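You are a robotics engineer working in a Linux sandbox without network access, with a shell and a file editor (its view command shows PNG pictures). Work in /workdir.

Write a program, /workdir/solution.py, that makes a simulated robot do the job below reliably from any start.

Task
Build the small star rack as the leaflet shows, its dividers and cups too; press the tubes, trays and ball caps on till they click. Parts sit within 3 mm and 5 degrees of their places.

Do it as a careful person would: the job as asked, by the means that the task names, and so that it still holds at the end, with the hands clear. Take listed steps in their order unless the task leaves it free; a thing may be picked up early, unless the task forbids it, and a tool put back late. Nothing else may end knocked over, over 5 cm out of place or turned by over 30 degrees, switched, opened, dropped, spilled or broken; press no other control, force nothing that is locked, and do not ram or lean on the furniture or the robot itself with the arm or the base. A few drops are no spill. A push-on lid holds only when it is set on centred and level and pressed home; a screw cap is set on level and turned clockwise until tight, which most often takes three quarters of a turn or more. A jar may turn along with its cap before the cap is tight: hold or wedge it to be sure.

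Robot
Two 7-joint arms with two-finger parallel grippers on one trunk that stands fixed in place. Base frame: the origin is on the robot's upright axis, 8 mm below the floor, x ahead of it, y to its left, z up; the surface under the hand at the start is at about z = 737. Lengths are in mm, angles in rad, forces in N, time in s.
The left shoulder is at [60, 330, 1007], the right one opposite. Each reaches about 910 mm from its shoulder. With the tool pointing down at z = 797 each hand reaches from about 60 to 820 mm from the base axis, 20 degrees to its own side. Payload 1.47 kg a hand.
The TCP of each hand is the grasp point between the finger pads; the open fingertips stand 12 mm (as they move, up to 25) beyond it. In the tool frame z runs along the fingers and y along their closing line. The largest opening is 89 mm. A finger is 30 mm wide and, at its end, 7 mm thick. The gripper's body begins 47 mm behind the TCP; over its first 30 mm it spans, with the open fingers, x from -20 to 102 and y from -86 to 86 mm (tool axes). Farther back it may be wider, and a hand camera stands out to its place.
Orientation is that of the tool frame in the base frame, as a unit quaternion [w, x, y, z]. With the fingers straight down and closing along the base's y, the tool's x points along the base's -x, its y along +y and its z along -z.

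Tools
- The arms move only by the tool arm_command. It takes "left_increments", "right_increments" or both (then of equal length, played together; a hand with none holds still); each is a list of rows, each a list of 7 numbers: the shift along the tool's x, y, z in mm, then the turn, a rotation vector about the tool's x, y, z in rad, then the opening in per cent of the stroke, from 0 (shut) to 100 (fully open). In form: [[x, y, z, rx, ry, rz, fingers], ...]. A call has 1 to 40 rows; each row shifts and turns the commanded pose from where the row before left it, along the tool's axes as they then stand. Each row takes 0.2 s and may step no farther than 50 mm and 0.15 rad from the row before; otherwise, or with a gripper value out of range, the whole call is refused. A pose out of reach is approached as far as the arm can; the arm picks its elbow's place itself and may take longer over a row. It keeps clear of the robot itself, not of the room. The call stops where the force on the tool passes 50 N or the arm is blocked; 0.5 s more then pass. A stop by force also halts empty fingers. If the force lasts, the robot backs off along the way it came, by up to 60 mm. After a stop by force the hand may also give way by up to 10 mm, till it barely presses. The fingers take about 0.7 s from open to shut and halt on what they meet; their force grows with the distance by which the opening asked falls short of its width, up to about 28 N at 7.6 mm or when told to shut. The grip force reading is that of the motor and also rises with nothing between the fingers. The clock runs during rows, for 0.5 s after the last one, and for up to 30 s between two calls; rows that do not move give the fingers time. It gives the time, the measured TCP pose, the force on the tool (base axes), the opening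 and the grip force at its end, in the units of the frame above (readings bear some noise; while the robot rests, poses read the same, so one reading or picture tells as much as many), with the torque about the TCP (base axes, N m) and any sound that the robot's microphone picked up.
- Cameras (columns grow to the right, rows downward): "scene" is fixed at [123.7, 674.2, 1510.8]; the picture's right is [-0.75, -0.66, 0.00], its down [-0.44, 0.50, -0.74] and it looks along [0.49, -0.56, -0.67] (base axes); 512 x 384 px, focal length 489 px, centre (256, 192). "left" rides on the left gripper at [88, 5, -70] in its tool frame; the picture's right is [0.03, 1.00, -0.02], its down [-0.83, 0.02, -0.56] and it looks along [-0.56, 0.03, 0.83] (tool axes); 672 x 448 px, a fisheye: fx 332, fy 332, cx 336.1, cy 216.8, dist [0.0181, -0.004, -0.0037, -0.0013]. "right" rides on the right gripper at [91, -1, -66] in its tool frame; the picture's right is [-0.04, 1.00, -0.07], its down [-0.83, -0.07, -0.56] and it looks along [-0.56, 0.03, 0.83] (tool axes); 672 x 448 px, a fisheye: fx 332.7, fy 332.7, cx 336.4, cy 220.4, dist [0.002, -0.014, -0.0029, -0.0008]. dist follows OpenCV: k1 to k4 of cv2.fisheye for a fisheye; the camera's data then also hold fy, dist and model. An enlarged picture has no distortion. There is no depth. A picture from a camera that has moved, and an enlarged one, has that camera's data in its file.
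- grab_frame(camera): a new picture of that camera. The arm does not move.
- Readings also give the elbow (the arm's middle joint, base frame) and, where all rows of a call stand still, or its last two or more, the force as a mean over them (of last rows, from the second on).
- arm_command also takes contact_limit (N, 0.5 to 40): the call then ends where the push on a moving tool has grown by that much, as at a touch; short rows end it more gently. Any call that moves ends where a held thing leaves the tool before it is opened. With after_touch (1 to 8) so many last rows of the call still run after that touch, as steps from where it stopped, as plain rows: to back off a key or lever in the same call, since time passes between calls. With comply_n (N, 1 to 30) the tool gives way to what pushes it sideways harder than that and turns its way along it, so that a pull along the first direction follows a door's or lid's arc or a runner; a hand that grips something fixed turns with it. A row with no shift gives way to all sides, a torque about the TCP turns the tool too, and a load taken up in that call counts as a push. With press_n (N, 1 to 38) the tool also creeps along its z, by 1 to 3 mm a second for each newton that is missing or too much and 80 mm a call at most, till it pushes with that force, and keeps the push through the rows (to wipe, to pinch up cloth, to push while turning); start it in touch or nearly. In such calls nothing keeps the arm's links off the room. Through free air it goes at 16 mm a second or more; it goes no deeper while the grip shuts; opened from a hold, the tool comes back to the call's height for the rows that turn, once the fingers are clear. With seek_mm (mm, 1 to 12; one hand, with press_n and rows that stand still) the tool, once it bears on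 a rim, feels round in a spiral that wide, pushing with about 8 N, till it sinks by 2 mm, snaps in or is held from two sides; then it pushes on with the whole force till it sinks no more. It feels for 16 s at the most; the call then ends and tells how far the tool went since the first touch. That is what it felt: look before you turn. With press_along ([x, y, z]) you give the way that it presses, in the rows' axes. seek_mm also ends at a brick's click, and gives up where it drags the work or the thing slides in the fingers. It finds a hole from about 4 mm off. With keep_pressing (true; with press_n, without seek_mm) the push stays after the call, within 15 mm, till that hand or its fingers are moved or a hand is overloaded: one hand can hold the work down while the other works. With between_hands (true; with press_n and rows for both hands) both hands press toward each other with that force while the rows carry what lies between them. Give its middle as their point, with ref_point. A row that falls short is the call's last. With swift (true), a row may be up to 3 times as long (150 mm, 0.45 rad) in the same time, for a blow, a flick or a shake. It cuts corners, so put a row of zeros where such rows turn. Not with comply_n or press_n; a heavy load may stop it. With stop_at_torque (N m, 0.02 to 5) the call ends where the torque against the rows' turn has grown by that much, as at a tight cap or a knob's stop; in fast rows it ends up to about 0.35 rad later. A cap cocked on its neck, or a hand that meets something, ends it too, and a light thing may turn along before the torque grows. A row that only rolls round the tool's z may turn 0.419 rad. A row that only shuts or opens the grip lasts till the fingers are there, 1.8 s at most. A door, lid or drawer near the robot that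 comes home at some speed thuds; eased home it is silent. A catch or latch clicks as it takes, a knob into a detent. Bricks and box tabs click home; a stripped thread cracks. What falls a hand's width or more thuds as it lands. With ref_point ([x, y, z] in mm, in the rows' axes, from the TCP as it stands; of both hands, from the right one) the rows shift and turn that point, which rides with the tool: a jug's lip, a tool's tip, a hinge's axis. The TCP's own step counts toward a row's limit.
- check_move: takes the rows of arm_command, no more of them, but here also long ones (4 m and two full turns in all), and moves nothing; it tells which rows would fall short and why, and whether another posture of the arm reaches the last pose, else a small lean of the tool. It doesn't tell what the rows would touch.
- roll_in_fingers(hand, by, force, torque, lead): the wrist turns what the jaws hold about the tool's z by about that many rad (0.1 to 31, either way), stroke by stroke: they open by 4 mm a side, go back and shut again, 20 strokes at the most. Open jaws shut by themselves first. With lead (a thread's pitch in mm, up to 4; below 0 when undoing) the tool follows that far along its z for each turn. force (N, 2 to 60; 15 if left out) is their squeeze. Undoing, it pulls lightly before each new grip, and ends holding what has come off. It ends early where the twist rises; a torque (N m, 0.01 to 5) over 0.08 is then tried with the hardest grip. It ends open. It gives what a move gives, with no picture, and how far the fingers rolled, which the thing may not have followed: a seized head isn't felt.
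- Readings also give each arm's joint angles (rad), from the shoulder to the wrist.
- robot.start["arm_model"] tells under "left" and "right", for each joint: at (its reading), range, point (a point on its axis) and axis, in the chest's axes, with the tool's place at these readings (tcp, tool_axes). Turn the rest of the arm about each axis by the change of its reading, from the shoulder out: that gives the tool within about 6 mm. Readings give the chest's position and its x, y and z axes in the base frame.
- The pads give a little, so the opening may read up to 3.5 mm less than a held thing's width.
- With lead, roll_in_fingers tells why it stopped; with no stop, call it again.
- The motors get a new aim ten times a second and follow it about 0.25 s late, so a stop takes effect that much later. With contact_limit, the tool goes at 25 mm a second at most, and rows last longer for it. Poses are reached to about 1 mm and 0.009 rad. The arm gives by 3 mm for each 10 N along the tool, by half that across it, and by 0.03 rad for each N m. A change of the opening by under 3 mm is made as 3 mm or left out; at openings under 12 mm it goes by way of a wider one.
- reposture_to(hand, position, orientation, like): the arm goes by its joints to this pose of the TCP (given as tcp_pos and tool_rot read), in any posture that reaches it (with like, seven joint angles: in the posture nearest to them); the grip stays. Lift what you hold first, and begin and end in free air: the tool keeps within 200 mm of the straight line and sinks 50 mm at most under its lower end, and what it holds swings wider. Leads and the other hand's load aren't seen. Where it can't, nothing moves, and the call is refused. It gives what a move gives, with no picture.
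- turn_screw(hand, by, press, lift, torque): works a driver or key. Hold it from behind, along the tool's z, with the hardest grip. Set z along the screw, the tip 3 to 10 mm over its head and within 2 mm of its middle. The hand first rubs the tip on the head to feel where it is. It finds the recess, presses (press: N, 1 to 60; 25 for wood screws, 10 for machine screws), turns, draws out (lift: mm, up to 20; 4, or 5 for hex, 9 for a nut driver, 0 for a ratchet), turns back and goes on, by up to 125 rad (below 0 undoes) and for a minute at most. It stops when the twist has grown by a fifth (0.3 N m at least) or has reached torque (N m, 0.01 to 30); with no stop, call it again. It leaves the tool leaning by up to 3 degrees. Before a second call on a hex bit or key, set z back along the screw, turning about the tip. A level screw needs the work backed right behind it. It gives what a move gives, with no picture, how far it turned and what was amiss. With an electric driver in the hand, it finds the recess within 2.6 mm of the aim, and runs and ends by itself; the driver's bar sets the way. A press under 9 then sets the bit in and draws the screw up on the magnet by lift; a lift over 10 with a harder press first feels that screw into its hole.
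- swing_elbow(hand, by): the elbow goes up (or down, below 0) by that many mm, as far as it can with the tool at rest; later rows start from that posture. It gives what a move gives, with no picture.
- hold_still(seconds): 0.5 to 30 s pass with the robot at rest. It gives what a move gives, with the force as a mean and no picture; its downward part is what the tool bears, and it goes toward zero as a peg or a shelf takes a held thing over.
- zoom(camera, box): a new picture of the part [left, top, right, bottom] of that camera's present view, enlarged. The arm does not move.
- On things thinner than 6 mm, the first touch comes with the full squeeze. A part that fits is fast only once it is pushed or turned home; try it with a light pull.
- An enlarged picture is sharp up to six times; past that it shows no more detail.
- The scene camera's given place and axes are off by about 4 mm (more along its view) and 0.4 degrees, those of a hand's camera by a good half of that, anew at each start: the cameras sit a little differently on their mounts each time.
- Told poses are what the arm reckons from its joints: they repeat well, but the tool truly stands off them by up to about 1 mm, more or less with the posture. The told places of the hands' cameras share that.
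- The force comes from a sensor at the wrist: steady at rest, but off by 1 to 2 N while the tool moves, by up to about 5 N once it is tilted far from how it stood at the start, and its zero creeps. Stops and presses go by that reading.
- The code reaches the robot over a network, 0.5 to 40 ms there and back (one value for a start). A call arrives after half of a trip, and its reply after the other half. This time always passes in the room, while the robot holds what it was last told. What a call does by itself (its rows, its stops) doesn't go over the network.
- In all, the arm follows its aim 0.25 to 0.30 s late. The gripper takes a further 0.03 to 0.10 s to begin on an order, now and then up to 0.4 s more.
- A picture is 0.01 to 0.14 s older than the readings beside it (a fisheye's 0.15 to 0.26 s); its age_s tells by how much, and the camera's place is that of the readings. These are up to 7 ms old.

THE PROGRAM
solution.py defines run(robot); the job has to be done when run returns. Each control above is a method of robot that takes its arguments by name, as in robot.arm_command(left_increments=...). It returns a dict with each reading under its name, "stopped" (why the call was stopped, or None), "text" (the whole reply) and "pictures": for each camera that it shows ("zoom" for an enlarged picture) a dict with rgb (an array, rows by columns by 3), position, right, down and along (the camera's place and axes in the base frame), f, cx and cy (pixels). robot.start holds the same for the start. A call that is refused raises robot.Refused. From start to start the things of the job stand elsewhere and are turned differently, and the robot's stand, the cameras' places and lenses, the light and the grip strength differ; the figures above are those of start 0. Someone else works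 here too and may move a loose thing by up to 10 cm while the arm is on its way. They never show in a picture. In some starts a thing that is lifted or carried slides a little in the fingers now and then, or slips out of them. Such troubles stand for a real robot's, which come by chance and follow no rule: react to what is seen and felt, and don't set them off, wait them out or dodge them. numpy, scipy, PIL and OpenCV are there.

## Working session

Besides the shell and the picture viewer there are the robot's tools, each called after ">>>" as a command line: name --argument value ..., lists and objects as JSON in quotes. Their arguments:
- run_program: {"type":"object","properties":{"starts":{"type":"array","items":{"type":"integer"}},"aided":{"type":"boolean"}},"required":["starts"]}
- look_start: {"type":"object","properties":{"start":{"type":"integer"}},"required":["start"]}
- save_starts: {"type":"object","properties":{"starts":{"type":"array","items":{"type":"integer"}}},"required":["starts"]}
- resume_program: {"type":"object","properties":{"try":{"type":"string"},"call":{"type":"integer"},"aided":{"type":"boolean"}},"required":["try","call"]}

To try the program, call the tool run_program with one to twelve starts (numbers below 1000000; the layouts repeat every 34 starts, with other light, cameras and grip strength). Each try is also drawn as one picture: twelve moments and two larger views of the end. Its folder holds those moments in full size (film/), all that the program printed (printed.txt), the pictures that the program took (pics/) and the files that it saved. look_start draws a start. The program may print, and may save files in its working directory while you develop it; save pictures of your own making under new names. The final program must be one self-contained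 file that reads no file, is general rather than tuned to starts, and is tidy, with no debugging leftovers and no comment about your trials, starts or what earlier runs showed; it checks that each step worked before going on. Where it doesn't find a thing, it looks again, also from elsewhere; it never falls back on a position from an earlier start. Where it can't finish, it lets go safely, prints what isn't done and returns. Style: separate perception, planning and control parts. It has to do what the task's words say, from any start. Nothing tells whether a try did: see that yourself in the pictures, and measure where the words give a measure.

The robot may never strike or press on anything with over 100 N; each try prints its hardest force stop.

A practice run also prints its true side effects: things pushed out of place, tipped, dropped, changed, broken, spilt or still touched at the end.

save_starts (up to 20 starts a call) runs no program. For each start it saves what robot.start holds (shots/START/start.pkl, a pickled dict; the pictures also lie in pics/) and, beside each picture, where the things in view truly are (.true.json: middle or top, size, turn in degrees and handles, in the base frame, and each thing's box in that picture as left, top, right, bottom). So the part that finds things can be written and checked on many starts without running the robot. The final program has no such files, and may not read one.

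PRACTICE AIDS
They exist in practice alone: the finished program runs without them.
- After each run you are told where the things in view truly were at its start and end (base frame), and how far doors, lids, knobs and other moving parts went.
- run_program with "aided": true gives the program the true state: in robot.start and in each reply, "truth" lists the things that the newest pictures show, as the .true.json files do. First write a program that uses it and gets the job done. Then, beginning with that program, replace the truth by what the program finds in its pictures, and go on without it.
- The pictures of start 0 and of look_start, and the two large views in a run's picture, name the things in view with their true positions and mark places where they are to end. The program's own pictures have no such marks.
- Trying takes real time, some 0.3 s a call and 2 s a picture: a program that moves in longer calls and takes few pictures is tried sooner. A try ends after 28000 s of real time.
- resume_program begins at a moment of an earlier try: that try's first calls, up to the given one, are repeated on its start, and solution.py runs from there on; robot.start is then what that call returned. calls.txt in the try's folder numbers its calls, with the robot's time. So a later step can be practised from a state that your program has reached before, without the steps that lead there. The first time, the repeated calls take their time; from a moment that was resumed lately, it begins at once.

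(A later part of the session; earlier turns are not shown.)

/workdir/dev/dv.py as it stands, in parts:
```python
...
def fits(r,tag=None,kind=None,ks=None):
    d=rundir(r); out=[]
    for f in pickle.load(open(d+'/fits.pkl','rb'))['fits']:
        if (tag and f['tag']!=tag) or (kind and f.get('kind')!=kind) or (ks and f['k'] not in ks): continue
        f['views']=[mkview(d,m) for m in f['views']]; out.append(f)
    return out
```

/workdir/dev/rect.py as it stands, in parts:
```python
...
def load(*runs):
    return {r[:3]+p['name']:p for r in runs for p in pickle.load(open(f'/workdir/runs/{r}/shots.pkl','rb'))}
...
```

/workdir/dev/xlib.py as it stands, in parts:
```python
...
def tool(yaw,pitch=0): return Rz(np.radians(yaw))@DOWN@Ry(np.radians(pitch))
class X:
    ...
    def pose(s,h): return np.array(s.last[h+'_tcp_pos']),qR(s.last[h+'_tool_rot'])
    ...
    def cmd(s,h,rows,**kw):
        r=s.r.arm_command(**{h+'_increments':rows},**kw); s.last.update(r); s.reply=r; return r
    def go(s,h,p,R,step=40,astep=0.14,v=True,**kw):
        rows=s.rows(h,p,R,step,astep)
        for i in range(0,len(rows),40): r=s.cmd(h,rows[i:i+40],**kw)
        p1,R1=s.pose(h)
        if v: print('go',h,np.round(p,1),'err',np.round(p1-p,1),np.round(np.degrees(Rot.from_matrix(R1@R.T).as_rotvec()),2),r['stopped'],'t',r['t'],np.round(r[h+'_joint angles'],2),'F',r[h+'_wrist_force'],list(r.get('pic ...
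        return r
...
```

```bash
cd /workdir && echo "--- 4"; ./lg 14 4 110 200 | head -60; echo "--- 2"; ./lg 14 2 100 215 | head -70
```

```text
--- 4
 112.1 #51 feel r 4.0 left 33.9 off [0.8 1.3 33.8] r[-0.1 0.1 0.1] F [0 0.2 1.6]
 112.1 #52 held divider f13 s0.86 n192 moved [0.5 -0.1 0.3] r[-0.2 1 0.2]
 113.5 #54 held divider f14 s0.81 n189 moved [-0.9 0.1 0.7] r[0 -0.4 -0.2]
 113.5 #54 rack f15 True s0.89 moved [-0.2 -0.4 -0.2] r[-0.1 0 -0.] tilt 0.02
 116.3 #56 feel r 4.0 left 32.3 off [0.3 0.6 32.3] r[0.1 0.1 0.] F [-0.2 0.4 1.]
 116.3 #57 held divider f16 s0.82 n204 moved [0.5 0 0.4] r[0.1 1.6 -0.]
 117.8 #59 held divider f17 s0.78 n154 moved [-0.6 0.1 0.6] r[0 0.1 -0.2]
 117.8 #59 rack f18 True s0.90 moved [0.6 0.5 0.4] r[0.1 -0.1 -0.] tilt 0.11
 120.7 #61 feel r 4.0 left 29.6 off [-0.6 0.5 29.6] r[0 -0.4 0.1] F [0.5 0.4 0.4]
 120.7 #62 held divider f19 s0.85 n206 moved [-1.5 0 -0.3] r[0 -0.4 0.1]
 122.3 #64 held divider f20 s0.84 n187 moved [-1 -0.1 1.9] r[-0.4 -1.6 0.4]
 122.3 #64 rack f21 True s0.89 moved [0 0.1 0.1] r[0 0 0.1] tilt 0.11
 127.3 #66 feel r 4.0 left 2.6 off [-0.3 0.1 2.6] r[0.2 -0.1 -0.1] F [0.2 0.5 0.4]
 127.3 #67 held divider f22 s0.85 n160 moved [0.9 0.1 -1.1] r[1 3.3 -0.4]
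 130.6 #69 FINISH
 134.7 #71 rack f23 True s0.86 moved [-1.2 0.8 -0.2] r[0 0 -0.3] tilt 0.11
 134.7 #71 seated purple divider f24 s0.93 n283 off [0 -0.7 0.7] r[-0.1 -0.5 -0.1]
 134.7 #71 == STEP 2 purple divider cpu 28
 134.7 #71 pick? purple divider [309 -14 760.] right grasp 3 cost 0.4
 137.4 #74 refit purple divider f25 True s0.90 [306.4 -14.8 741.5] tilt 0 moved [-2.1 -0.5 -0.] r[-0.1 -0.1 0.]
 137.4 #74 pick? purple divider [306 -15 760.] right grasp 3 cost 0.4
 141.9 #76 feel r 5.0 left 0.0 off [-0.1 0.1 -0.1] r[0 0.1 -0.2] F [0.2 0.3 0.3]
 145.8 #79 held divider f26 s0.93 n173 moved [-0.1 -0.1 -0.2] r[-1.3 0.1 -0.1]
 145.8 #79 SEAT
 150.7 #81 held divider f27 s0.81 n173 moved [0.1 0 -0.] r[0.1 0.2 -0.1]
 150.7 #81 rack f28 True s0.89 moved [-0.5 -0.2 -0.1] r[0 0.1 0.] tilt 0.04
 155.5 #83 feel r 4.0 left 0.0 off [-0.4 -0.7 0.9] r[-0.1 -0.3 -0.2] F [0.4 0.3 0.4]
 155.5 #84 held divider f29 s0.78 n190 moved [3.8 -0.2 -3.1] r[1 5.3 -0.3]
 158.2 #86 held divider f30 s0.83 n230 moved [-0.8 0.3 0.1] r[-0.5 0.8 -0.4]
 158.2 #86 rack f31 True s0.89 moved [0 -0.2 0.1] r[0 0 -0.2] tilt 0.05
 160.7 #88 held divider f32 s0.82 n162 moved [-2.4 0.1 -0.3] r[-0.6 -1.5 0.1]
 160.7 #88 rack f33 True s0.91 moved [0.1 0 0.1] r[0 0 0.] tilt 0.05
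 163.7 #90 feel r 4.0 left 31.2 off [-0.2 -0.6 31.2] r[-0.1 0 0.3] F [0.8 0.3 0.9]
 163.7 #91 held divider f34 s0.82 n144 moved [-1.1 -0.1 0.1] r[-0.3 -1.5 0.3]
 165.1 #93 held divider f35 s0.86 n189 moved [-0.4 -0.1 1.6] r[0.2 -1.1 0.3]
 165.1 #93 rack f36 True s0.89 moved [-0.1 -0.1 0.1] r[0 0 -0.] tilt 0.05
 170.2 #95 feel r 4.0 left 4.2 off [0.4 -0.3 4.2] r[0.2 -0.4 -0.3] F [0.3 0.3 0.9]
 170.2 #96 held divider f37 s0.81 n173 moved [3 -0.1 -3.1] r[1.2 2.1 -0.3]
 172.7 #98 held divider f38 s0.84 n230 moved [0.9 0.3 1.7] r[-0.7 1.9 -0.2]
 172.7 #98 rack f39 True s0.89 moved [0.8 0.3 -0.1] r[0 0 -0.5] tilt 0.08
 176.4 #100 feel r 4.0 left 29.4 off [0.9 -0.5 29.3] r[0.1 -0.1 -0.2] F [0.6 0.1 0.6]
 176.4 #101 held divider f40 s0.80 n151 moved [-0.9 0 1.7] r[-0.5 -0.9 0.2]
 178.0 #103 held divider f41 s0.89 n179 moved [-1.9 -0.1 1.3] r[0 -3.8 0.6]
 178.0 #103 rack f42 True s0.91 moved [0 -0.2 0.] r[0 0 -0.1] tilt 0.06
 183.8 #105 feel r 4.0 left 1.7 off [0.5 -0.2 1.6] r[0.3 -0.4 0.] F [0 0.2 0.6]
 183.8 #106 held divider f43 s0.80 n177 moved [7.3 -0.4 -9.7] r[0.9 0.6 -0.2]
 186.2 #107 RECOVER the purple divider does not go into its place
 187.2 #108 SET_DOWN
 189.8 #110 held divider f44 s0.79 n136 moved [-0.1 0.4 1.3] r[-0.8 -1.4 -0.1]
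 194.6 #112 feel r 4.0 left 1.9 off [0.7 -0.4 1.7] r[0 0 -0.] F [0.3 0.5 0.6]
 195.7 #113 feel r 3.0 left 9.6 off [1.2 -0.4 9.5] r[0 -0.3 0.1] F [0.4 0.5 0.1]
 195.7 #113 RECOVER the purple divider met something on its way down
 198.2 #114 SET_DOWN
 199.5 #116 held divider f45 s0.79 n137 moved [-0.2 0 -0.4] r[0.1 -0.6 0.]
--- 2
 100.4 #40 feel l 5.0 left 0.0 off [0.4 0.6 -1.] r[0.1 0.2 -0.1] F [-0.1 0.2 -0.1]
 104.0 #44 held cap f6 s0.92 n160 moved [0.3 0 0.2] r[0 0.8 -0.4]
 104.0 #44 SET_DOWN
 107.1 #45 STOP stopped in row 13 (left hand): the held thing left the tool; the commanded pose is now the measured one
 107.1 #45 RECOVER the white cap is not in the left hand
 107.1 #45 pick? pink tray [624 -55 776.] left grasp 3 cost 0.1
 109.6 #47 refit pink tray f7 True s0.89 [624.7 -56.2 739.8] tilt 0 moved [0.4 -1.1 0.3] r[-0.3 0.2 -0.1]
 109.6 #47 find f8 missing {('white', 'cap'): 1}
 109.6 #47 pick? pink tray [625 -56 776.] left grasp 3 cost 0.1
 114.6 #49 feel l 5.0 left 0.0 off [0.6 -0.2 0.4] r[0.1 -0.1 0.] F [0.3 0.6 -0.5]
 118.2 #52 held tray f9 s0.88 n500 moved [0.5 0 -0.1] r[0.2 -0.2 0.2]
 118.2 #52 SET_DOWN
 121.7 #54 held tray f10 s0.90 n500 moved [0 0 0.1] r[0 0 -0.]
 126.6 #56 feel l 4.0 left 0.0 off [0.2 -0.3 0.] r[-0.1 0.2 0.2] F [0 0.4 -1.5]
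 128.3 #57 feel l 3.0 left 2.5 off [0.9 -0.4 2.2] r[-0.1 0 0.2] F [-0.2 0.8 0.]
 131.5 #60 refit pink tray f11 True s0.93 [552.3 -12 739.6] tilt 0 moved [-0.4 0 -0.] r[0 0 -0.]
 131.5 #60 find f12 missing {('white', 'cap'): 1}
 131.5 #60 == STEP 2 purple divider cpu 32
 134.6 #62 find f13 white cap [686 136 749.] t83 missing {}
 134.6 #62 pick? purple divider [442 -82 758.] left grasp 3 cost 1.2
 139.3 #65 refit purple divider f14 True s0.97 [442.2 -83.9 739.4] tilt 0 moved [0.3 -1.7 0.8] r[0 0.5 -0.]
 139.3 #65 pick? purple divider [442 -84 758.] left grasp 3 cost 1.3
 144.0 #67 feel l 5.0 left 0.0 off [0 -0.2 -0.2] r[0.1 -0.1 0.] F [-0.5 0.4 -0.4]
 147.8 #70 held divider f15 s0.89 n201 moved [0.5 -0.1 -0.1] r[0.9 0.1 0.4]
 147.8 #70 SEAT
 152.9 #72 held divider f16 s0.93 n198 moved [0 0 -0.1] r[0.1 -0.2 -0.1]
 152.9 #72 rack f17 True s0.89 moved [-0.6 0.5 -0.4] r[0 0 0.1] tilt 0.05
 158.3 #74 feel l 4.0 left 1.8 off [0.6 -0.6 1.6] r[-0.1 -0.1 -0.1] F [0.1 0.4 0.1]
 158.3 #75 held divider f18 s0.91 n163 moved [1.8 0.1 -1.] r[-0.4 1.6 0.1]
 161.1 #77 FINISH
 165.5 #79 rack f19 True s0.84 moved [0.4 -1.7 0.7] r[0 0.1 0.2] tilt 0.10
 165.5 #79 seated purple divider f20 s0.86 n298 off [-0.2 0.3 0.7] r[0.5 0.7 -0.4]
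 165.5 #79 == STEP 2 purple divider cpu 34
 165.5 #79 pick? purple divider [561 -178 758.] right grasp 3 cost 0.9
 174.4 #83 refit purple divider f21 True s0.49 [559.3 -174.2 739.] tilt 1 moved [-2.1 3.7 0.] r[0.2 -0.4 -0.]
 174.4 #83 pick? purple divider [559 -174 758.] right grasp 3 cost 0.6
 179.1 #85 feel r 5.0 left 0.0 off [-0.4 0.3 0.8] r[-0.1 0.2 0.3] F [0.2 0.3 0.2]
 182.9 #88 held divider f22 s0.42 n155 moved [2.4 -0.7 2.] r[0.3 -1.5 -0.9]
 182.9 #88 RECOVER the purple divider is not in the right hand
 182.9 #88 == STEP 2 purple divider cpu 35
 185.6 #90 find f23 purple divider [579 -167 741.] t89 missing {}
 185.6 #90 pick? purple divider [392 -80 757.] right grasp 3 cost 0.5
 189.3 #93 refit purple divider f24 True s0.84 [391.7 -81.4 738.8] tilt 1 moved [0 -1.3 0.3] r[0.1 0.4 -0.]
 189.3 #93 pick? purple divider [392 -81 758.] right grasp 3 cost 0.3
 193.9 #95 feel r 5.0 left 0.0 off [-0.3 0.5 -0.2] r[0.1 -0.3 -0.2] F [-0.1 -0.1 0.2]
 197.7 #98 held divider f25 s0.79 n134 moved [-2.4 0 2.] r[0.1 -3.9 0.]
 197.7 #98 SEAT
 202.8 #100 held divider f26 s0.84 n161 moved [-2.9 0.1 9.1] r[0.2 -8.3 -0.1]
 202.8 #100 rack f27 True s0.81 moved [-1 1.5 -1.1] r[0 0.2 0.2] tilt 0.25
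 206.1 #102 held divider f28 s0.87 n166 moved [1.3 0 0.5] r[0.1 2 0.1]
 206.1 #102 rack f29 True s0.82 moved [0.1 -0.2 0.4] r[0 0 0.1] tilt 0.30
 209.2 #104 feel r 4.0 left 30.0 off [0 0.7 30.] r[-0.2 -0.6 0.] F [-0.2 0.1 0.3]
 209.2 #105 held divider f30 s0.86 n159 moved [-0.2 0 -0.1] r[0 0.3 0.1]
 210.8 #107 held divider f31 s0.85 n166 moved [0 0 0.1] r[0 0.2 -0.]
 210.8 #107 rack f32 True s0.82 moved [0.7 0.1 0.] r[0 0 0.2] tilt 0.30
 213.9 #109 feel r 4.0 left 30.8 off [0.2 0.6 30.8] r[0.1 -0.1 -0.2] F [-0.1 0.2 0.9]
 213.9 #110 held divider f33 s0.87 n160 moved [0.3 0 0.1] r[0 0.8 0.]
 File "solution.py", line 2169, in run
 try: _run(_Tap(robot))
 ~~~~^^^^^^^^^^^^^
 File "solution.py", line 2098, in run
 job.leave()
 ~~~~~~~~~^^
 File "solution.py", line 2089, in leave
 self.hands.rest(arm)
 ~~~~~~~~~~~~~~~^^^^^
 File "solution.py", line 1746, in rest
 arm.follow(plan_route(arm, self.terrain(), arm.rest))
 ~~~~~~~~~~^^^^^^^^^^^^^^^^^^^^^^^^^^^^^^^^^^^^^^^^^^^
 File "solution.py", line 2126, in new
```

```bash
cd /workdir && cat dev/fv.py && sed -n 60,90p dev/dv.py && python - <<'EOF'
import cv2,numpy as np
ims=[cv2.imread('runs/%s.jpg'%n)[100:420,270:410] for n in ('014_start4/v0079','014_start4/v0081','014_start4/v0084','014_start4/v0106','014_start2/v0070','014_start2/v0098','014_start2/v0100')]
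cv2.imwrite('tmp/a.png',cv2.resize(np.hstack(ims),None,fx=1.6,fy=1.6,interpolation=cv2.INTER_CUBIC))
EOF
```

```text
exec(open('/workdir/dev/dv.py').read())
# usage: fv.py RUN:START k... ; overlays of logged fits
ims=[]; r=None
for a in sys.argv[1:]:
    if ':' in a: r=a; continue
    raw=a.endswith('r'); last=a.rstrip('r').endswith('z'); k=int(a.rstrip('rz'))
    for f in fits(r,ks=[k]):
        for v in f['views'][-1:] if last else f['views']:
            items=[(SHAPES[f['kind']],f['at'])] if 'kind' in f else [(SHAPES[p[1]],p[2]) for p in f['parts']+f['new']]
            im=overlay(v,[] if raw else items,1,most=900)
            if im.shape[0]>448: im=cv2.resize(im,None,fx=448/im.shape[0],fy=448/im.shape[0],interpolation=cv2.INTER_AREA)
            cv2.putText(im,'%s f%d %s'%(r,k,f['tag']),(5,15),0,.5,(255,255,255)); ims.append(im)
save('a.png',ims,min(len(ims),2 if max(i.shape[1] for i in ims)>500 else 3))
    for o in d['views']:
        v=View(o['picture'],inverse(o['told'])@o['mount']); v.tool=v.told@inverse(o['told']); v.hand=Shape().add(hand_shape(o['opening'],o['mount']),v.tool); v.mask([]); v.side=o['side']; views.append(v)
    return views,d
def rundir(r):
    g=glob.glob('/workdir/runs/%03d_start%s'%(int(r.split(':')[0]),r.split(':')[1])); return g[0]
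def mkview(d,m):
    rgb=cv2.imread('%s/v%04d.jpg'%(d,m['n']))[...,::-1].copy(); T=m['told']
    pic=dict(rgb=rgb,right=T[:3,0],down=T[:3,1],along=T[:3,2],position=T[:3,3],f=m['focal'][0],fy=m['focal'][1],cx=m['centre'][0]+.5,cy=m['centre'][1]+.5)
    if m['lens'] is not None: pic.update(dist=m['lens'],model='fisheye')
    v=View(pic); v.camera=m['camera']; v.tool=m['tool']; v.hand.add_solids(hand_shape(m['opening'],m['mount']),v.tool); v.blockers.frames,v.blockers.halves,v.blockers.rounds=m['solids']; v.meta=m
    return v
def fits(r,tag=None,kind=None,ks=None):
    d=rundir(r); out=[]
    for f in pickle.load(open(d+'/fits.pkl','rb'))['fits']:
        if (tag and f['tag']!=tag) or (kind and f.get('kind')!=kind) or (ks and f['k'] not in ks): continue
        f['views']=[mkview(d,m) for m in f['views']]; out.append(f)
    return out
```

View /workdir/tmp/a.png

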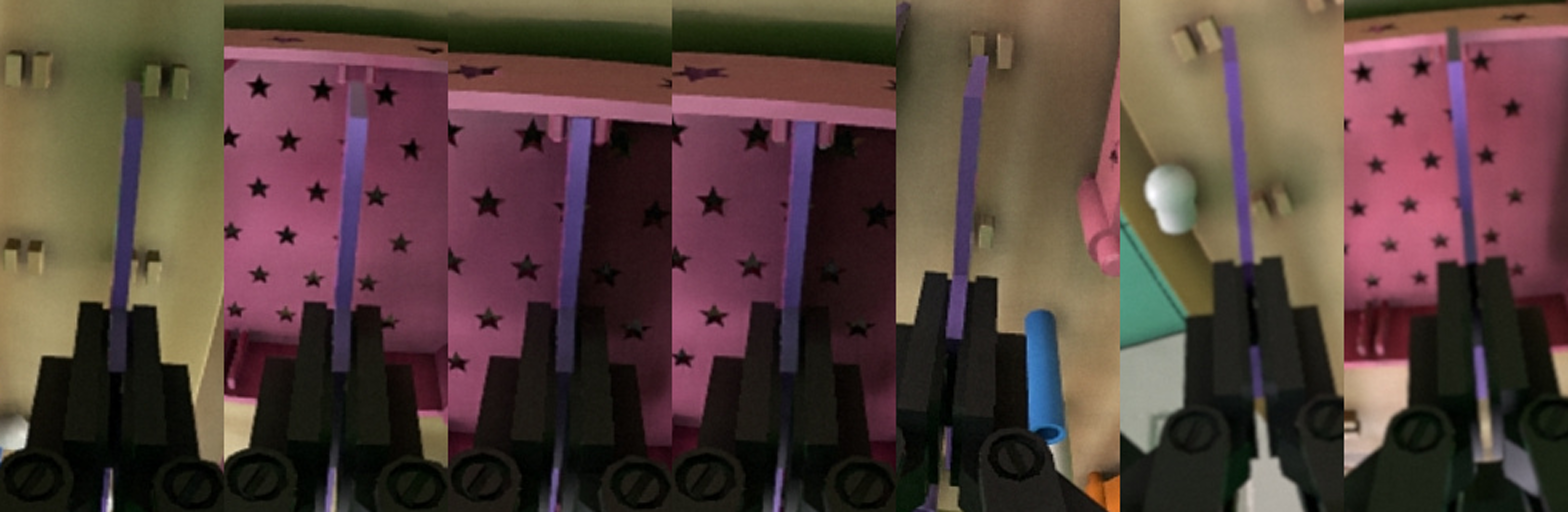

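```bash
cd /workdir && cat dev/xlib.py > solution.py && cat >> solution.py <<'EOF'

def run(robot):
    x=X(robot); h='right'
    x.go('left',(330,480,1100),tool(0),v=False)
    x.go(h,(520,-30,930),tool(0),v=False)
    z=[0,0,0,0,0,0,100]
    x.cmd(h,[z]*3)
    def series(name,steps):
        p0,R0=x.pose(h); tot=np.zeros(3); E=[]
        for s in steps:
            x.cmd(h,[[float(v) for v in R0.T@s]+[0,0,0,100]]); tot+=s; p,R=x.pose(h); E.append(np.r_[p-p0-tot,np.degrees(Rot.from_matrix(R@R0.T).as_rotvec())])
        E=np.array(E)
        for k in (0,1,2,5): print(name,'xyz..r'[k],' '.join('%d'%round(10*e) for e in E[:,k]))
    series('y',[np.array([0,.25,0])]*16+[np.array([0,-.25,0])]*12)
    series('x',[np.array([.25,0,0])]*16+[np.array([-.25,0,0])]*12)
    series('z',[np.array([0,0,-1.])]*24)
    series('still',[np.zeros(3)]*6)
    series('Z',[np.array([0,0,-3.])]*16)
EOF
```

```text
(no output)
```

>>> resume_program --try "014_start4" --call 1

```text
start 4: the program ran to its end; ended at 91 s after 105 calls; force stops 0; side effects: none; picture: runs/015_start4/film.png
truly, at the start (base frame, mm): pink star tray middle [537.0, -95.0, 768.0], turned -173.0 degrees; purple divider middle [343.0, -20.0, 764.0], turned 159.0 degrees; purple divider middle [308.0, -15.0, 764.0], turned 177.0 degrees; purple divider middle [309.0, -177.0, 764.0], turned 177.0 degrees; purple divider middle [280.0, -166.0, 764.0], turned 175.0 degrees; purple hanging cup middle [330.0, 268.0, 765.0], turned -86.0 degrees; purple hanging cup middle [281.0, -447.0, 765.0], turned -93.0 degrees; yellow star tray middle [495.0, -400.0, 772.0], turned -39.0 degrees; orange star tray middle [530.0, 142.0, 772.0], turned -98.0 degrees; white tube middle [365.0, -333.0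, 777.0], turned 25.0 degrees; white tube middle [339.0, -382.0, 777.0], turned 67.0 degrees; white tube middle [383.0, 219.0, 777.0], turned -92.0 degrees; white tube middle [405.0, 246.0, 777.0], turned 122.0 degrees; blue tube middle [353.0, -282.0, 777.0], turned -160.0 degrees; blue tube middle [375.0, 90.0, 777.0], turned -2.0 degrees; blue tube middle [380.0, 155.0, 777.0], turned -66.0 degrees
truly, at the end (base frame, mm): pink star tray middle [537.0, -95.0, 768.0], turned -173.0 degrees; purple divider middle [343.0, -20.0, 764.0], turned 159.0 degrees; purple divider middle [308.0, -15.0, 764.0], turned 177.0 degrees; purple divider middle [309.0, -177.0, 764.0], turned 177.0 degrees; purple divider middle [280.0, -166.0, 764.0], turned 175.0 degrees; purple hanging cup middle [330.0, 268.0, 765.0], turned -86.0 degrees; purple hanging cup middle [281.0, -447.0, 765.0], turned -93.0 degrees; yellow star tray middle [495.0, -400.0, 772.0], turned -39.0 degrees; orange star tray middle [530.0, 142.0, 772.0], turned -98.0 degrees; white tube middle [365.0, -333.0, 777.0], turned 25.0 degrees; white tube middle [339.0, -382.0, 777.0], turned 67.0 degrees; white tube middle [383.0, 219.0, 777.0], turned -92.0 degrees; white tube middle [405.0, 246.0, 777.0], turned 122.0 degrees; blue tube middle [353.0, -282.0, 777.0], turned -160.0 degrees; blue tube middle [375.0, 90.0, 777.0], turned -2.0 degrees; blue tube middle [380.0, 155.0, 777.0], turned -66.0 degrees
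y x 0 0 0 0 0 1 1 -4 -3 -3 -3 -3 1 1 1 1 1 1 1 1 6 5 6 6 6 2 4 4
y y -2 -5 -8 -10 -12 -15 -18 -12 -16 -18 -21 -23 -10 -15 -17 -19 -18 -14 -12 -9 -19 -17 -15 -12 -10 -11 -9 -6
y z 0 0 0 0 0 0 0 2 2 2 2 2 1 -3 -3 -3 -3 -3 -3 -3 -4 -4 -4 -4 -4 -3 -5 -5
y r 0 0 0 0 0 0 0 0 0 0 0 0 0 0 0 0 0 0 0 0 0 0 0 0 0 0 0 0
x x -2 0 -2 -6 -9 -4 -7 -9 -12 -14 -8 -10 -12 -10 -12 -5 -8 -5 -2 0 -7 -10 -7 -4 -2 -7 -5 -2
x y 0 -8 -7 -7 -7 -4 -5 -5 -5 -5 1 1 1 -12 -10 -8 -9 -8 -8 -8 -11 -3 -5 -4 -5 -7 -6 -6
x z 0 -2 -2 -2 -2 1 1 1 1 1 0 0 0 -1 0 -1 1 1 1 1 3 3 3 3 3 3 2 2
x r 0 0 0 0 0 0 0 0 0 0 0 0 0 0 0 0 0 0 0 0 0 0 0 0 0 0 0 0
z x -1 -4 -3 -2 -2 -1 -2 -1 -3 -3 -1 -1 -3 -2 -5 -2 -5 -5 -2 -4 -4 -2 -1 -2
z y -2 -2 -2 -2 -5 -3 -3 -1 -3 -4 -3 -5 -7 -7 -5 -6 -6 -1 -3 -7 -7 -6 -7 -7
z z 0 -1 -3 -1 -4 -1 6 -3 -4 6 5 4 3 2 2 2 3 0 -2 -3 7 -2 -1 6
z r 0 0 0 0 0 0 0 0 0 0 0 0 0 0 0 0 0 0 0 0 0 0 0 0
still x 0 0 0 0 0 0
still y 0 0 0 0 0 0
still z 0 0 0 0 0 0
still r 0 0 0 0 0 0
Z x 3 -1 -2 -1 0 1 1 2 2 -2 0 1 2 2 2 2
Z y 1 4 4 3 2 3 0 0 4 10 11 8 8 9 5 5
Z z -5 -10 -10 -3 -7 -9 -11 -11 -5 -9 -4 -7 -8 -9 1 -3
Z r 0 0 0 0 0 0 0 0 0 0 0 0 0 0 0 0
```

```bash
cd /workdir
echo "--- 0"; ./lg 14 0 335 360 all | head -14; echo "--- 1"; ./lg 14 1 672 700 all | head -14; echo; grep "HEARD\|== STEP\| PRESS" runs/014_start1/log.txt | awk '{$1="";$2="";printf "%s;",$0}' | sed -E 's/ +/ /g; s/cpu [0-9]+//g'; echo; ./lg 14 1 0 9999 all | awk '/STEP 4/{f=1} f&&/PRESS/{c=12} c>0{print; c--}' | head -26
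```

```text
--- 0
 337.6 #216 feel r 5.0 left 0.0 off [-0.2 0.1 -0.2] r[0.2 0 -0.1] F [-0.1 0.1 0.1]
 338.8 #217 opening 0 -> 2.8 F [-0.2 0 0.]
 341.6 #218 go r 10 [644.7 -263 883.5] tilt 10 spin -140 err [-0.7 0.4 0.4] r[-0.1 -0.2 -0.2] q3 -2.4
 341.6 #219 held tray f59 s0.90 n500 moved [0.6 0 0.5] r[0.2 0.1 0.1]
 341.6 #219 SEAT
 350.1 #225 RECOVER the right arm fell short
 350.1 #225 RECOVER there is no room to put the yellow tray down
 350.1 #225 RECOVER there is no room to put the yellow tray down
 350.1 #225 RECOVER there is no room to put the yellow tray down
 350.1 #225 RECOVER there is no room to put the yellow tray down
 355.4 #226 go r 19 [329.9 -480.5 1101.3] tilt 0 spin -179 err [-0.1 -0.5 1.3] r[0.1 0.1 0.2] q3 -0.6
--- 1
 672.0 #476 F [0.6 -3 12.2] [582.7 -38.8 1025.9]
 673.6 #477 F [0.5 -3.3 22.5] [583.3 -38.5 1025.9]
 674.9 #478 F [1 -2.9 31.1] [582.6 -39.2 1025.7]
 676.0 #479 F [1.1 -2.9 36.4] [582.5 -39 1025.7]
 680.2 #482 go r 3 [581.2 -36.8 1044.2] tilt 0 spin -104 err [-0.2 -1.1 0.1] r[-0.2 -0.3 0.] q3 -2.0
 680.2 #482 PRESS
 682.5 #483 go r 7 [462.3 -19.3 1043.9] tilt 0 spin -119 err [-0.4 -1.1 -0.5] r[0 0 0.2] q3 -1.8
 682.5 #484 rack f128 True s0.93 moved [1 -1.1 -0.8] r[0 0 -0.2] tilt 0.14
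 683.8 #485 go r 2 [463.7 -18.8 1037.] tilt 0 spin -119 err [0.3 0.2 -0.6] r[0 0 0.3] q3 -1.8
 685.9 #486 feel r 3.0 left 5.2 off [0.2 0.3 5.2] r[0.1 0.1 0.1] F [-0.5 -0.4 1.5]
 685.9 #486 F [-0.5 -0.4 1.5] [463.6 -18.7 1027.8]
 687.4 #487 F [-1.6 -2.6 11.7] [463 -20.6 1026.]
 688.8 #488 F [-3.2 -3.7 23.8] [462.9 -20.1 1025.8]
 690.1 #489 F [-2.4 -3.2 32.1] [462.5 -19.9 1025.6]

 == STEP 1 pink tray ; == STEP 2 purple divider ; == STEP 2 purple divider ; == STEP 3 white tube ; PRESS; HEARD snap; == STEP 3 white tube ; PRESS; HEARD snap; == STEP 3 white tube ; PRESS; HEARD snap; == STEP 3 white tube ; PRESS; HEARD snap; == STEP 4 yellow tray ; PRESS; PRESS; PRESS; PRESS; == STEP 5 purple divider ; == STEP 6 blue tube ; PRESS; HEARD snap; == STEP 6 blue tube ; PRESS; HEARD snap; == STEP 6 blue tube ; PRESS; HEARD snap; == STEP 6 blue tube ; PRESS; HEARD snap; == STEP 7 orange tray ; PRESS; PRESS; PRESS; PRESS; == STEP 8 purple divider ; == STEP 8 purple divider ; == STEP 8 purple divider ; == STEP 8 purple divider ; == STEP 8 purple divider ; == STEP 8 purple divider ;
 353.9 #250 PRESS
 357.2 #251 go l 12 [487.3 156.8 933.4] tilt 0 spin -164 err [-0.3 -0.2 -0.3] r[0.3 -0.2 0.1] q3 0.2
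 357.2 #252 rack f75 True s0.83 moved [0.5 -0.3 2.3] r[0.1 0.3 -0.2] tilt 0.08
 358.3 #253 go l 1 [488.6 156.2 930.5] tilt 0 spin -165 err [-0.2 -0.6 0.1] r[0.3 -0.2 -0.1] q3 0.2
 360.3 #254 feel l 3.0 left 6.4 off [1 -0.6 6.3] r[0.1 0.1 -0.1] F [0.4 0.4 1.1]
 360.3 #254 F [0.4 0.4 1.1] [489.8 156.2 921.7]
 361.8 #255 F [0.6 1.2 11.8] [488.5 156.9 920.6]
 363.4 #256 F [-1.4 1.6 24.6] [489 156.8 920.5]
 364.7 #257 F [-2.8 2.5 32.6] [489 156.7 920.4]
 365.8 #258 F [-0.9 2 37.4] [488.7 157 920.4]
 370.0 #261 go l 3 [489.7 156.7 935.9] tilt 0 spin -165 err [0.9 -0.1 -0.5] r[0.1 0.2 -0.1] q3 0.2
 370.0 #261 PRESS
 372.3 #262 go l 7 [608 139.2 936.7] tilt 0 spin -165 err [0.5 -0.4 0.1] r[0.1 0.4 -0.1] q3 0.2
 372.3 #263 rack f76 True s0.82 moved [0.6 -0.4 -0.3] r[0.1 0 -0.4] tilt 0.09
 373.5 #264 go l 2 [608.7 138.2 930.7] tilt 0 spin -164 err [0 -0.4 0.3] r[-0.5 -0.1 0.1] q3 0.2
 375.6 #265 feel l 3.0 left 5.6 off [0.7 0 5.5] r[-0.2 -0.1 0.1] F [-0.2 0.5 1.6]
 375.6 #265 F [-0.2 0.5 1.6] [609.4 138.6 920.9]
 377.4 #266 F [0.5 1.1 12.9] [608.7 138.7 920.5]
 378.9 #267 F [-0.3 1.2 22.9] [609 138.9 920.4]
 380.2 #268 F [-0.6 1.2 30.9] [609.5 139.1 920.4]
 381.5 #269 F [-0.6 1.5 37.8] [609.2 139.2 920.3]
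 385.7 #272 go l 3 [609 138.2 936.1] tilt 0 spin -164 err [0.3 -0.4 -0.3] r[0.2 -0.3 0.1] q3 0.2
 385.7 #272 PRESS
 390.6 #274 go l 15 [330.8 480.6 1101.1] tilt 0 spin 179 err [0.8 0.6 1.1] r[0.1 0.1 -0.1] q3 -0.3
 394.6 #275 go r 16 [581.8 -34.6 936.1] tilt 0 spin -149 err [-0.5 0.8 -0.1] r[0 0.5 0.] q3 -0.2
 394.6 #276 rack f77 True s0.91 moved [-2.3 -1.1 -0.4] r[-0.2 0.4 0.7] tilt 0.34
```

```bash
cd /workdir && for s in 0 1; do echo "-- $s"; grep " go r\|swing" runs/014_start$s/log.txt | sed -E 's/.*go r [0-9]+ \[ *([0-9]+)[.0-9]* +(-?[0-9]+)[.0-9]* +([0-9]+).*tilt ([0-9]+).*q3 (.*)/\1,\2,\3t\4:\5/; s/.*swing_elbow.*by.: ([0-9]+).*/SW\1/' | awk -F: '{ if ($2!=p || $2=="") printf "%s  ",$0; p=$2}' | cut -c1-2500; echo; done; OMP_NUM_THREADS=1 python - <<'EOF'
import pickle,numpy as np
r=pickle.load(open('runs/014_start1/fits.pkl','rb')); m=list(r['states'].values())[0]['model']['arm_model']['right']; print(np.array(m['range']).T); print(list(r['states']))
EOF
```

```text
-- 0
330,-480,1101t0:-0.5  380,-326,1005t13:-0.3  444,55,852t0:-0.1  445,60,854t14:-0.2  613,-198,874t15:-0.5  489,-103,852t0:-0.2  488,-104,872t0:-0.3  583,-39,855t0:-0.4  589,-60,885t13:-0.7  411,38,852t0:-0.6  575,38,854t0:-0.4  580,19,884t12:-0.7  516,-235,853t0:-1.0  517,-235,852t0:-0.9  529,-95,893t0:-0.8  528,-95,902t0:-0.7  SW76  554,-308,852t0:-2.1  553,-309,897t0:-2.0  647,-81,892t0:-2.3  646,-80,893t0:-2.2  329,-480,1098t0:-0.7  646,-261,853t9:-1.7  SW133  645,-263,854t10:-2.6  644,-263,883t10:-2.4  329,-480,1101t0:-0.6  

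-- 1
330,-479,1099t0:-0.6  503,-357,991t25:-0.5  343,-337,1003t13:-0.3  484,-0,978t12:0.1  507,-84,838t13:-0.1  509,-89,837t7:0.0  505,-84,838t12:-0.1  281,320,842t13:0.3  280,320,839t13:0.2  637,49,837t10:0.3  522,-25,860t9:0.1  383,46,836t0:0.5  540,101,841t0:0.2  538,101,875t12:-0.0  327,31,836t0:0.4  528,23,838t0:0.1  527,23,876t12:-0.0  329,-479,1100t0:-0.5  581,-34,936t0:-0.2  462,-19,936t0:-0.1  346,172,838t14:0.2  530,59,944t15:-0.3  534,61,983t13:-0.4  454,-203,836t0:-0.5  330,-480,1099t0:-0.7  687,-276,837t1:-2.2  SW48  689,-278,837t2:-2.9  688,-278,860t2:-2.4  522,-27,1020t0:-2.0  330,-481,1099t0:-2.8  581,-36,1044t0:-2.1  581,-36,1044t0:-2.0  462,-19,1043t0:-1.8  330,-480,1099t0:-0.7  

[[-3.05433 -2.02458 -3.05433 -0.05236 -3.05433 -1.65806 -3.05433]
 [ 3.05433  2.05949  3.05433  3.15905  3.05433  3.10669  3.05433]]
[20, 59, 76, 93, 151, 179, 207, 236, 297, 315, 343, 373, 402, 430, 494, 496, 498, 500, 502, 504]
```

```bash
cd /workdir && ./lg 14 2 36 101 | cut -c1-150 | head -32; OMP_NUM_THREADS=1 python dev/fv.py 14:2 21 24 22 26
```

```text
 60.9 #22 refit purple divider f2 True s0.93 [448.2 66.4 739.4] tilt 0 moved [0.5 -1.5 0.4] r[-0.1 0.2 0.]
 60.9 #22 pick? purple divider [448 66 758.] right grasp 3 cost 0.5
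 65.6 #24 feel r 5.0 left 0.0 off [-0.7 -0.3 0.2] r[0 -0.1 0.2] F [0.1 0.2 0.3]
 69.3 #27 held divider f3 s0.93 n186 moved [1 -0.1 0.1] r[0.2 0.4 0.2]
 69.3 #27 SET_DOWN
 72.5 #29 held divider f4 s0.94 n179 moved [-0.2 0 0.3] r[-0.1 -0.1 -0.1]
 77.3 #31 feel r 4.0 left 0.0 off [-0.4 -0.1 0.5] r[0.1 0 -0.2] F [0 0.2 0.2]
 78.9 #32 feel r 3.0 left 0.0 off [0.3 -0.1 1.8] r[0.3 0.1 -0.2] F [-0.6 -0.5 2.6]
 82.1 #34 RELAY purple divider
 82.1 #34 RECOVER no hand can get at the purple divider
 82.1 #34 RELAY white cap
 82.1 #34 pick? white cap [631 102 749.] left grasp 14 cost 2.2
 94.6 #38 refit white cap f5 True s0.93 [619.3 101.1 747.5] tilt 83 moved [0.3 -0.3 0.1] r[0 0.5 0.9]
 94.6 #38 pick? white cap [632 102 749.] left grasp 14 cost 1.8
 100.4 #40 feel l 5.0 left 0.0 off [0.4 0.6 -1.] r[0.1 0.2 -0.1] F [-0.1 0.2 -0.1]
 File "solution.py", line 2169, in run
 try: _run(_Tap(robot))
 ~~~~^^^^^^^^^^^^^
 File "solution.py", line 2098, in run
 job.leave()
 ~~~~~~~~~^^
 File "solution.py", line 2089, in leave
 self.hands.rest(arm)
 ~~~~~~~~~~~~~~~^^^^^
 File "solution.py", line 1746, in rest
 arm.follow(plan_route(arm, self.terrain(), arm.rest))
 ~~~~~~~~~~^^^^^^^^^^^^^^^^^^^^^^^^^^^^^^^^^^^^^^^^^^^
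 File "solution.py", line 2126, in new
 r = old(*a, **kw)
 File "solution.py", line 1647, in follow
 if not self.command(poses + [goal]) and "left the tool" not in self.stopped:
 ~~~~~~~~~~~~^^^^^^^^^^^^^^^^
```

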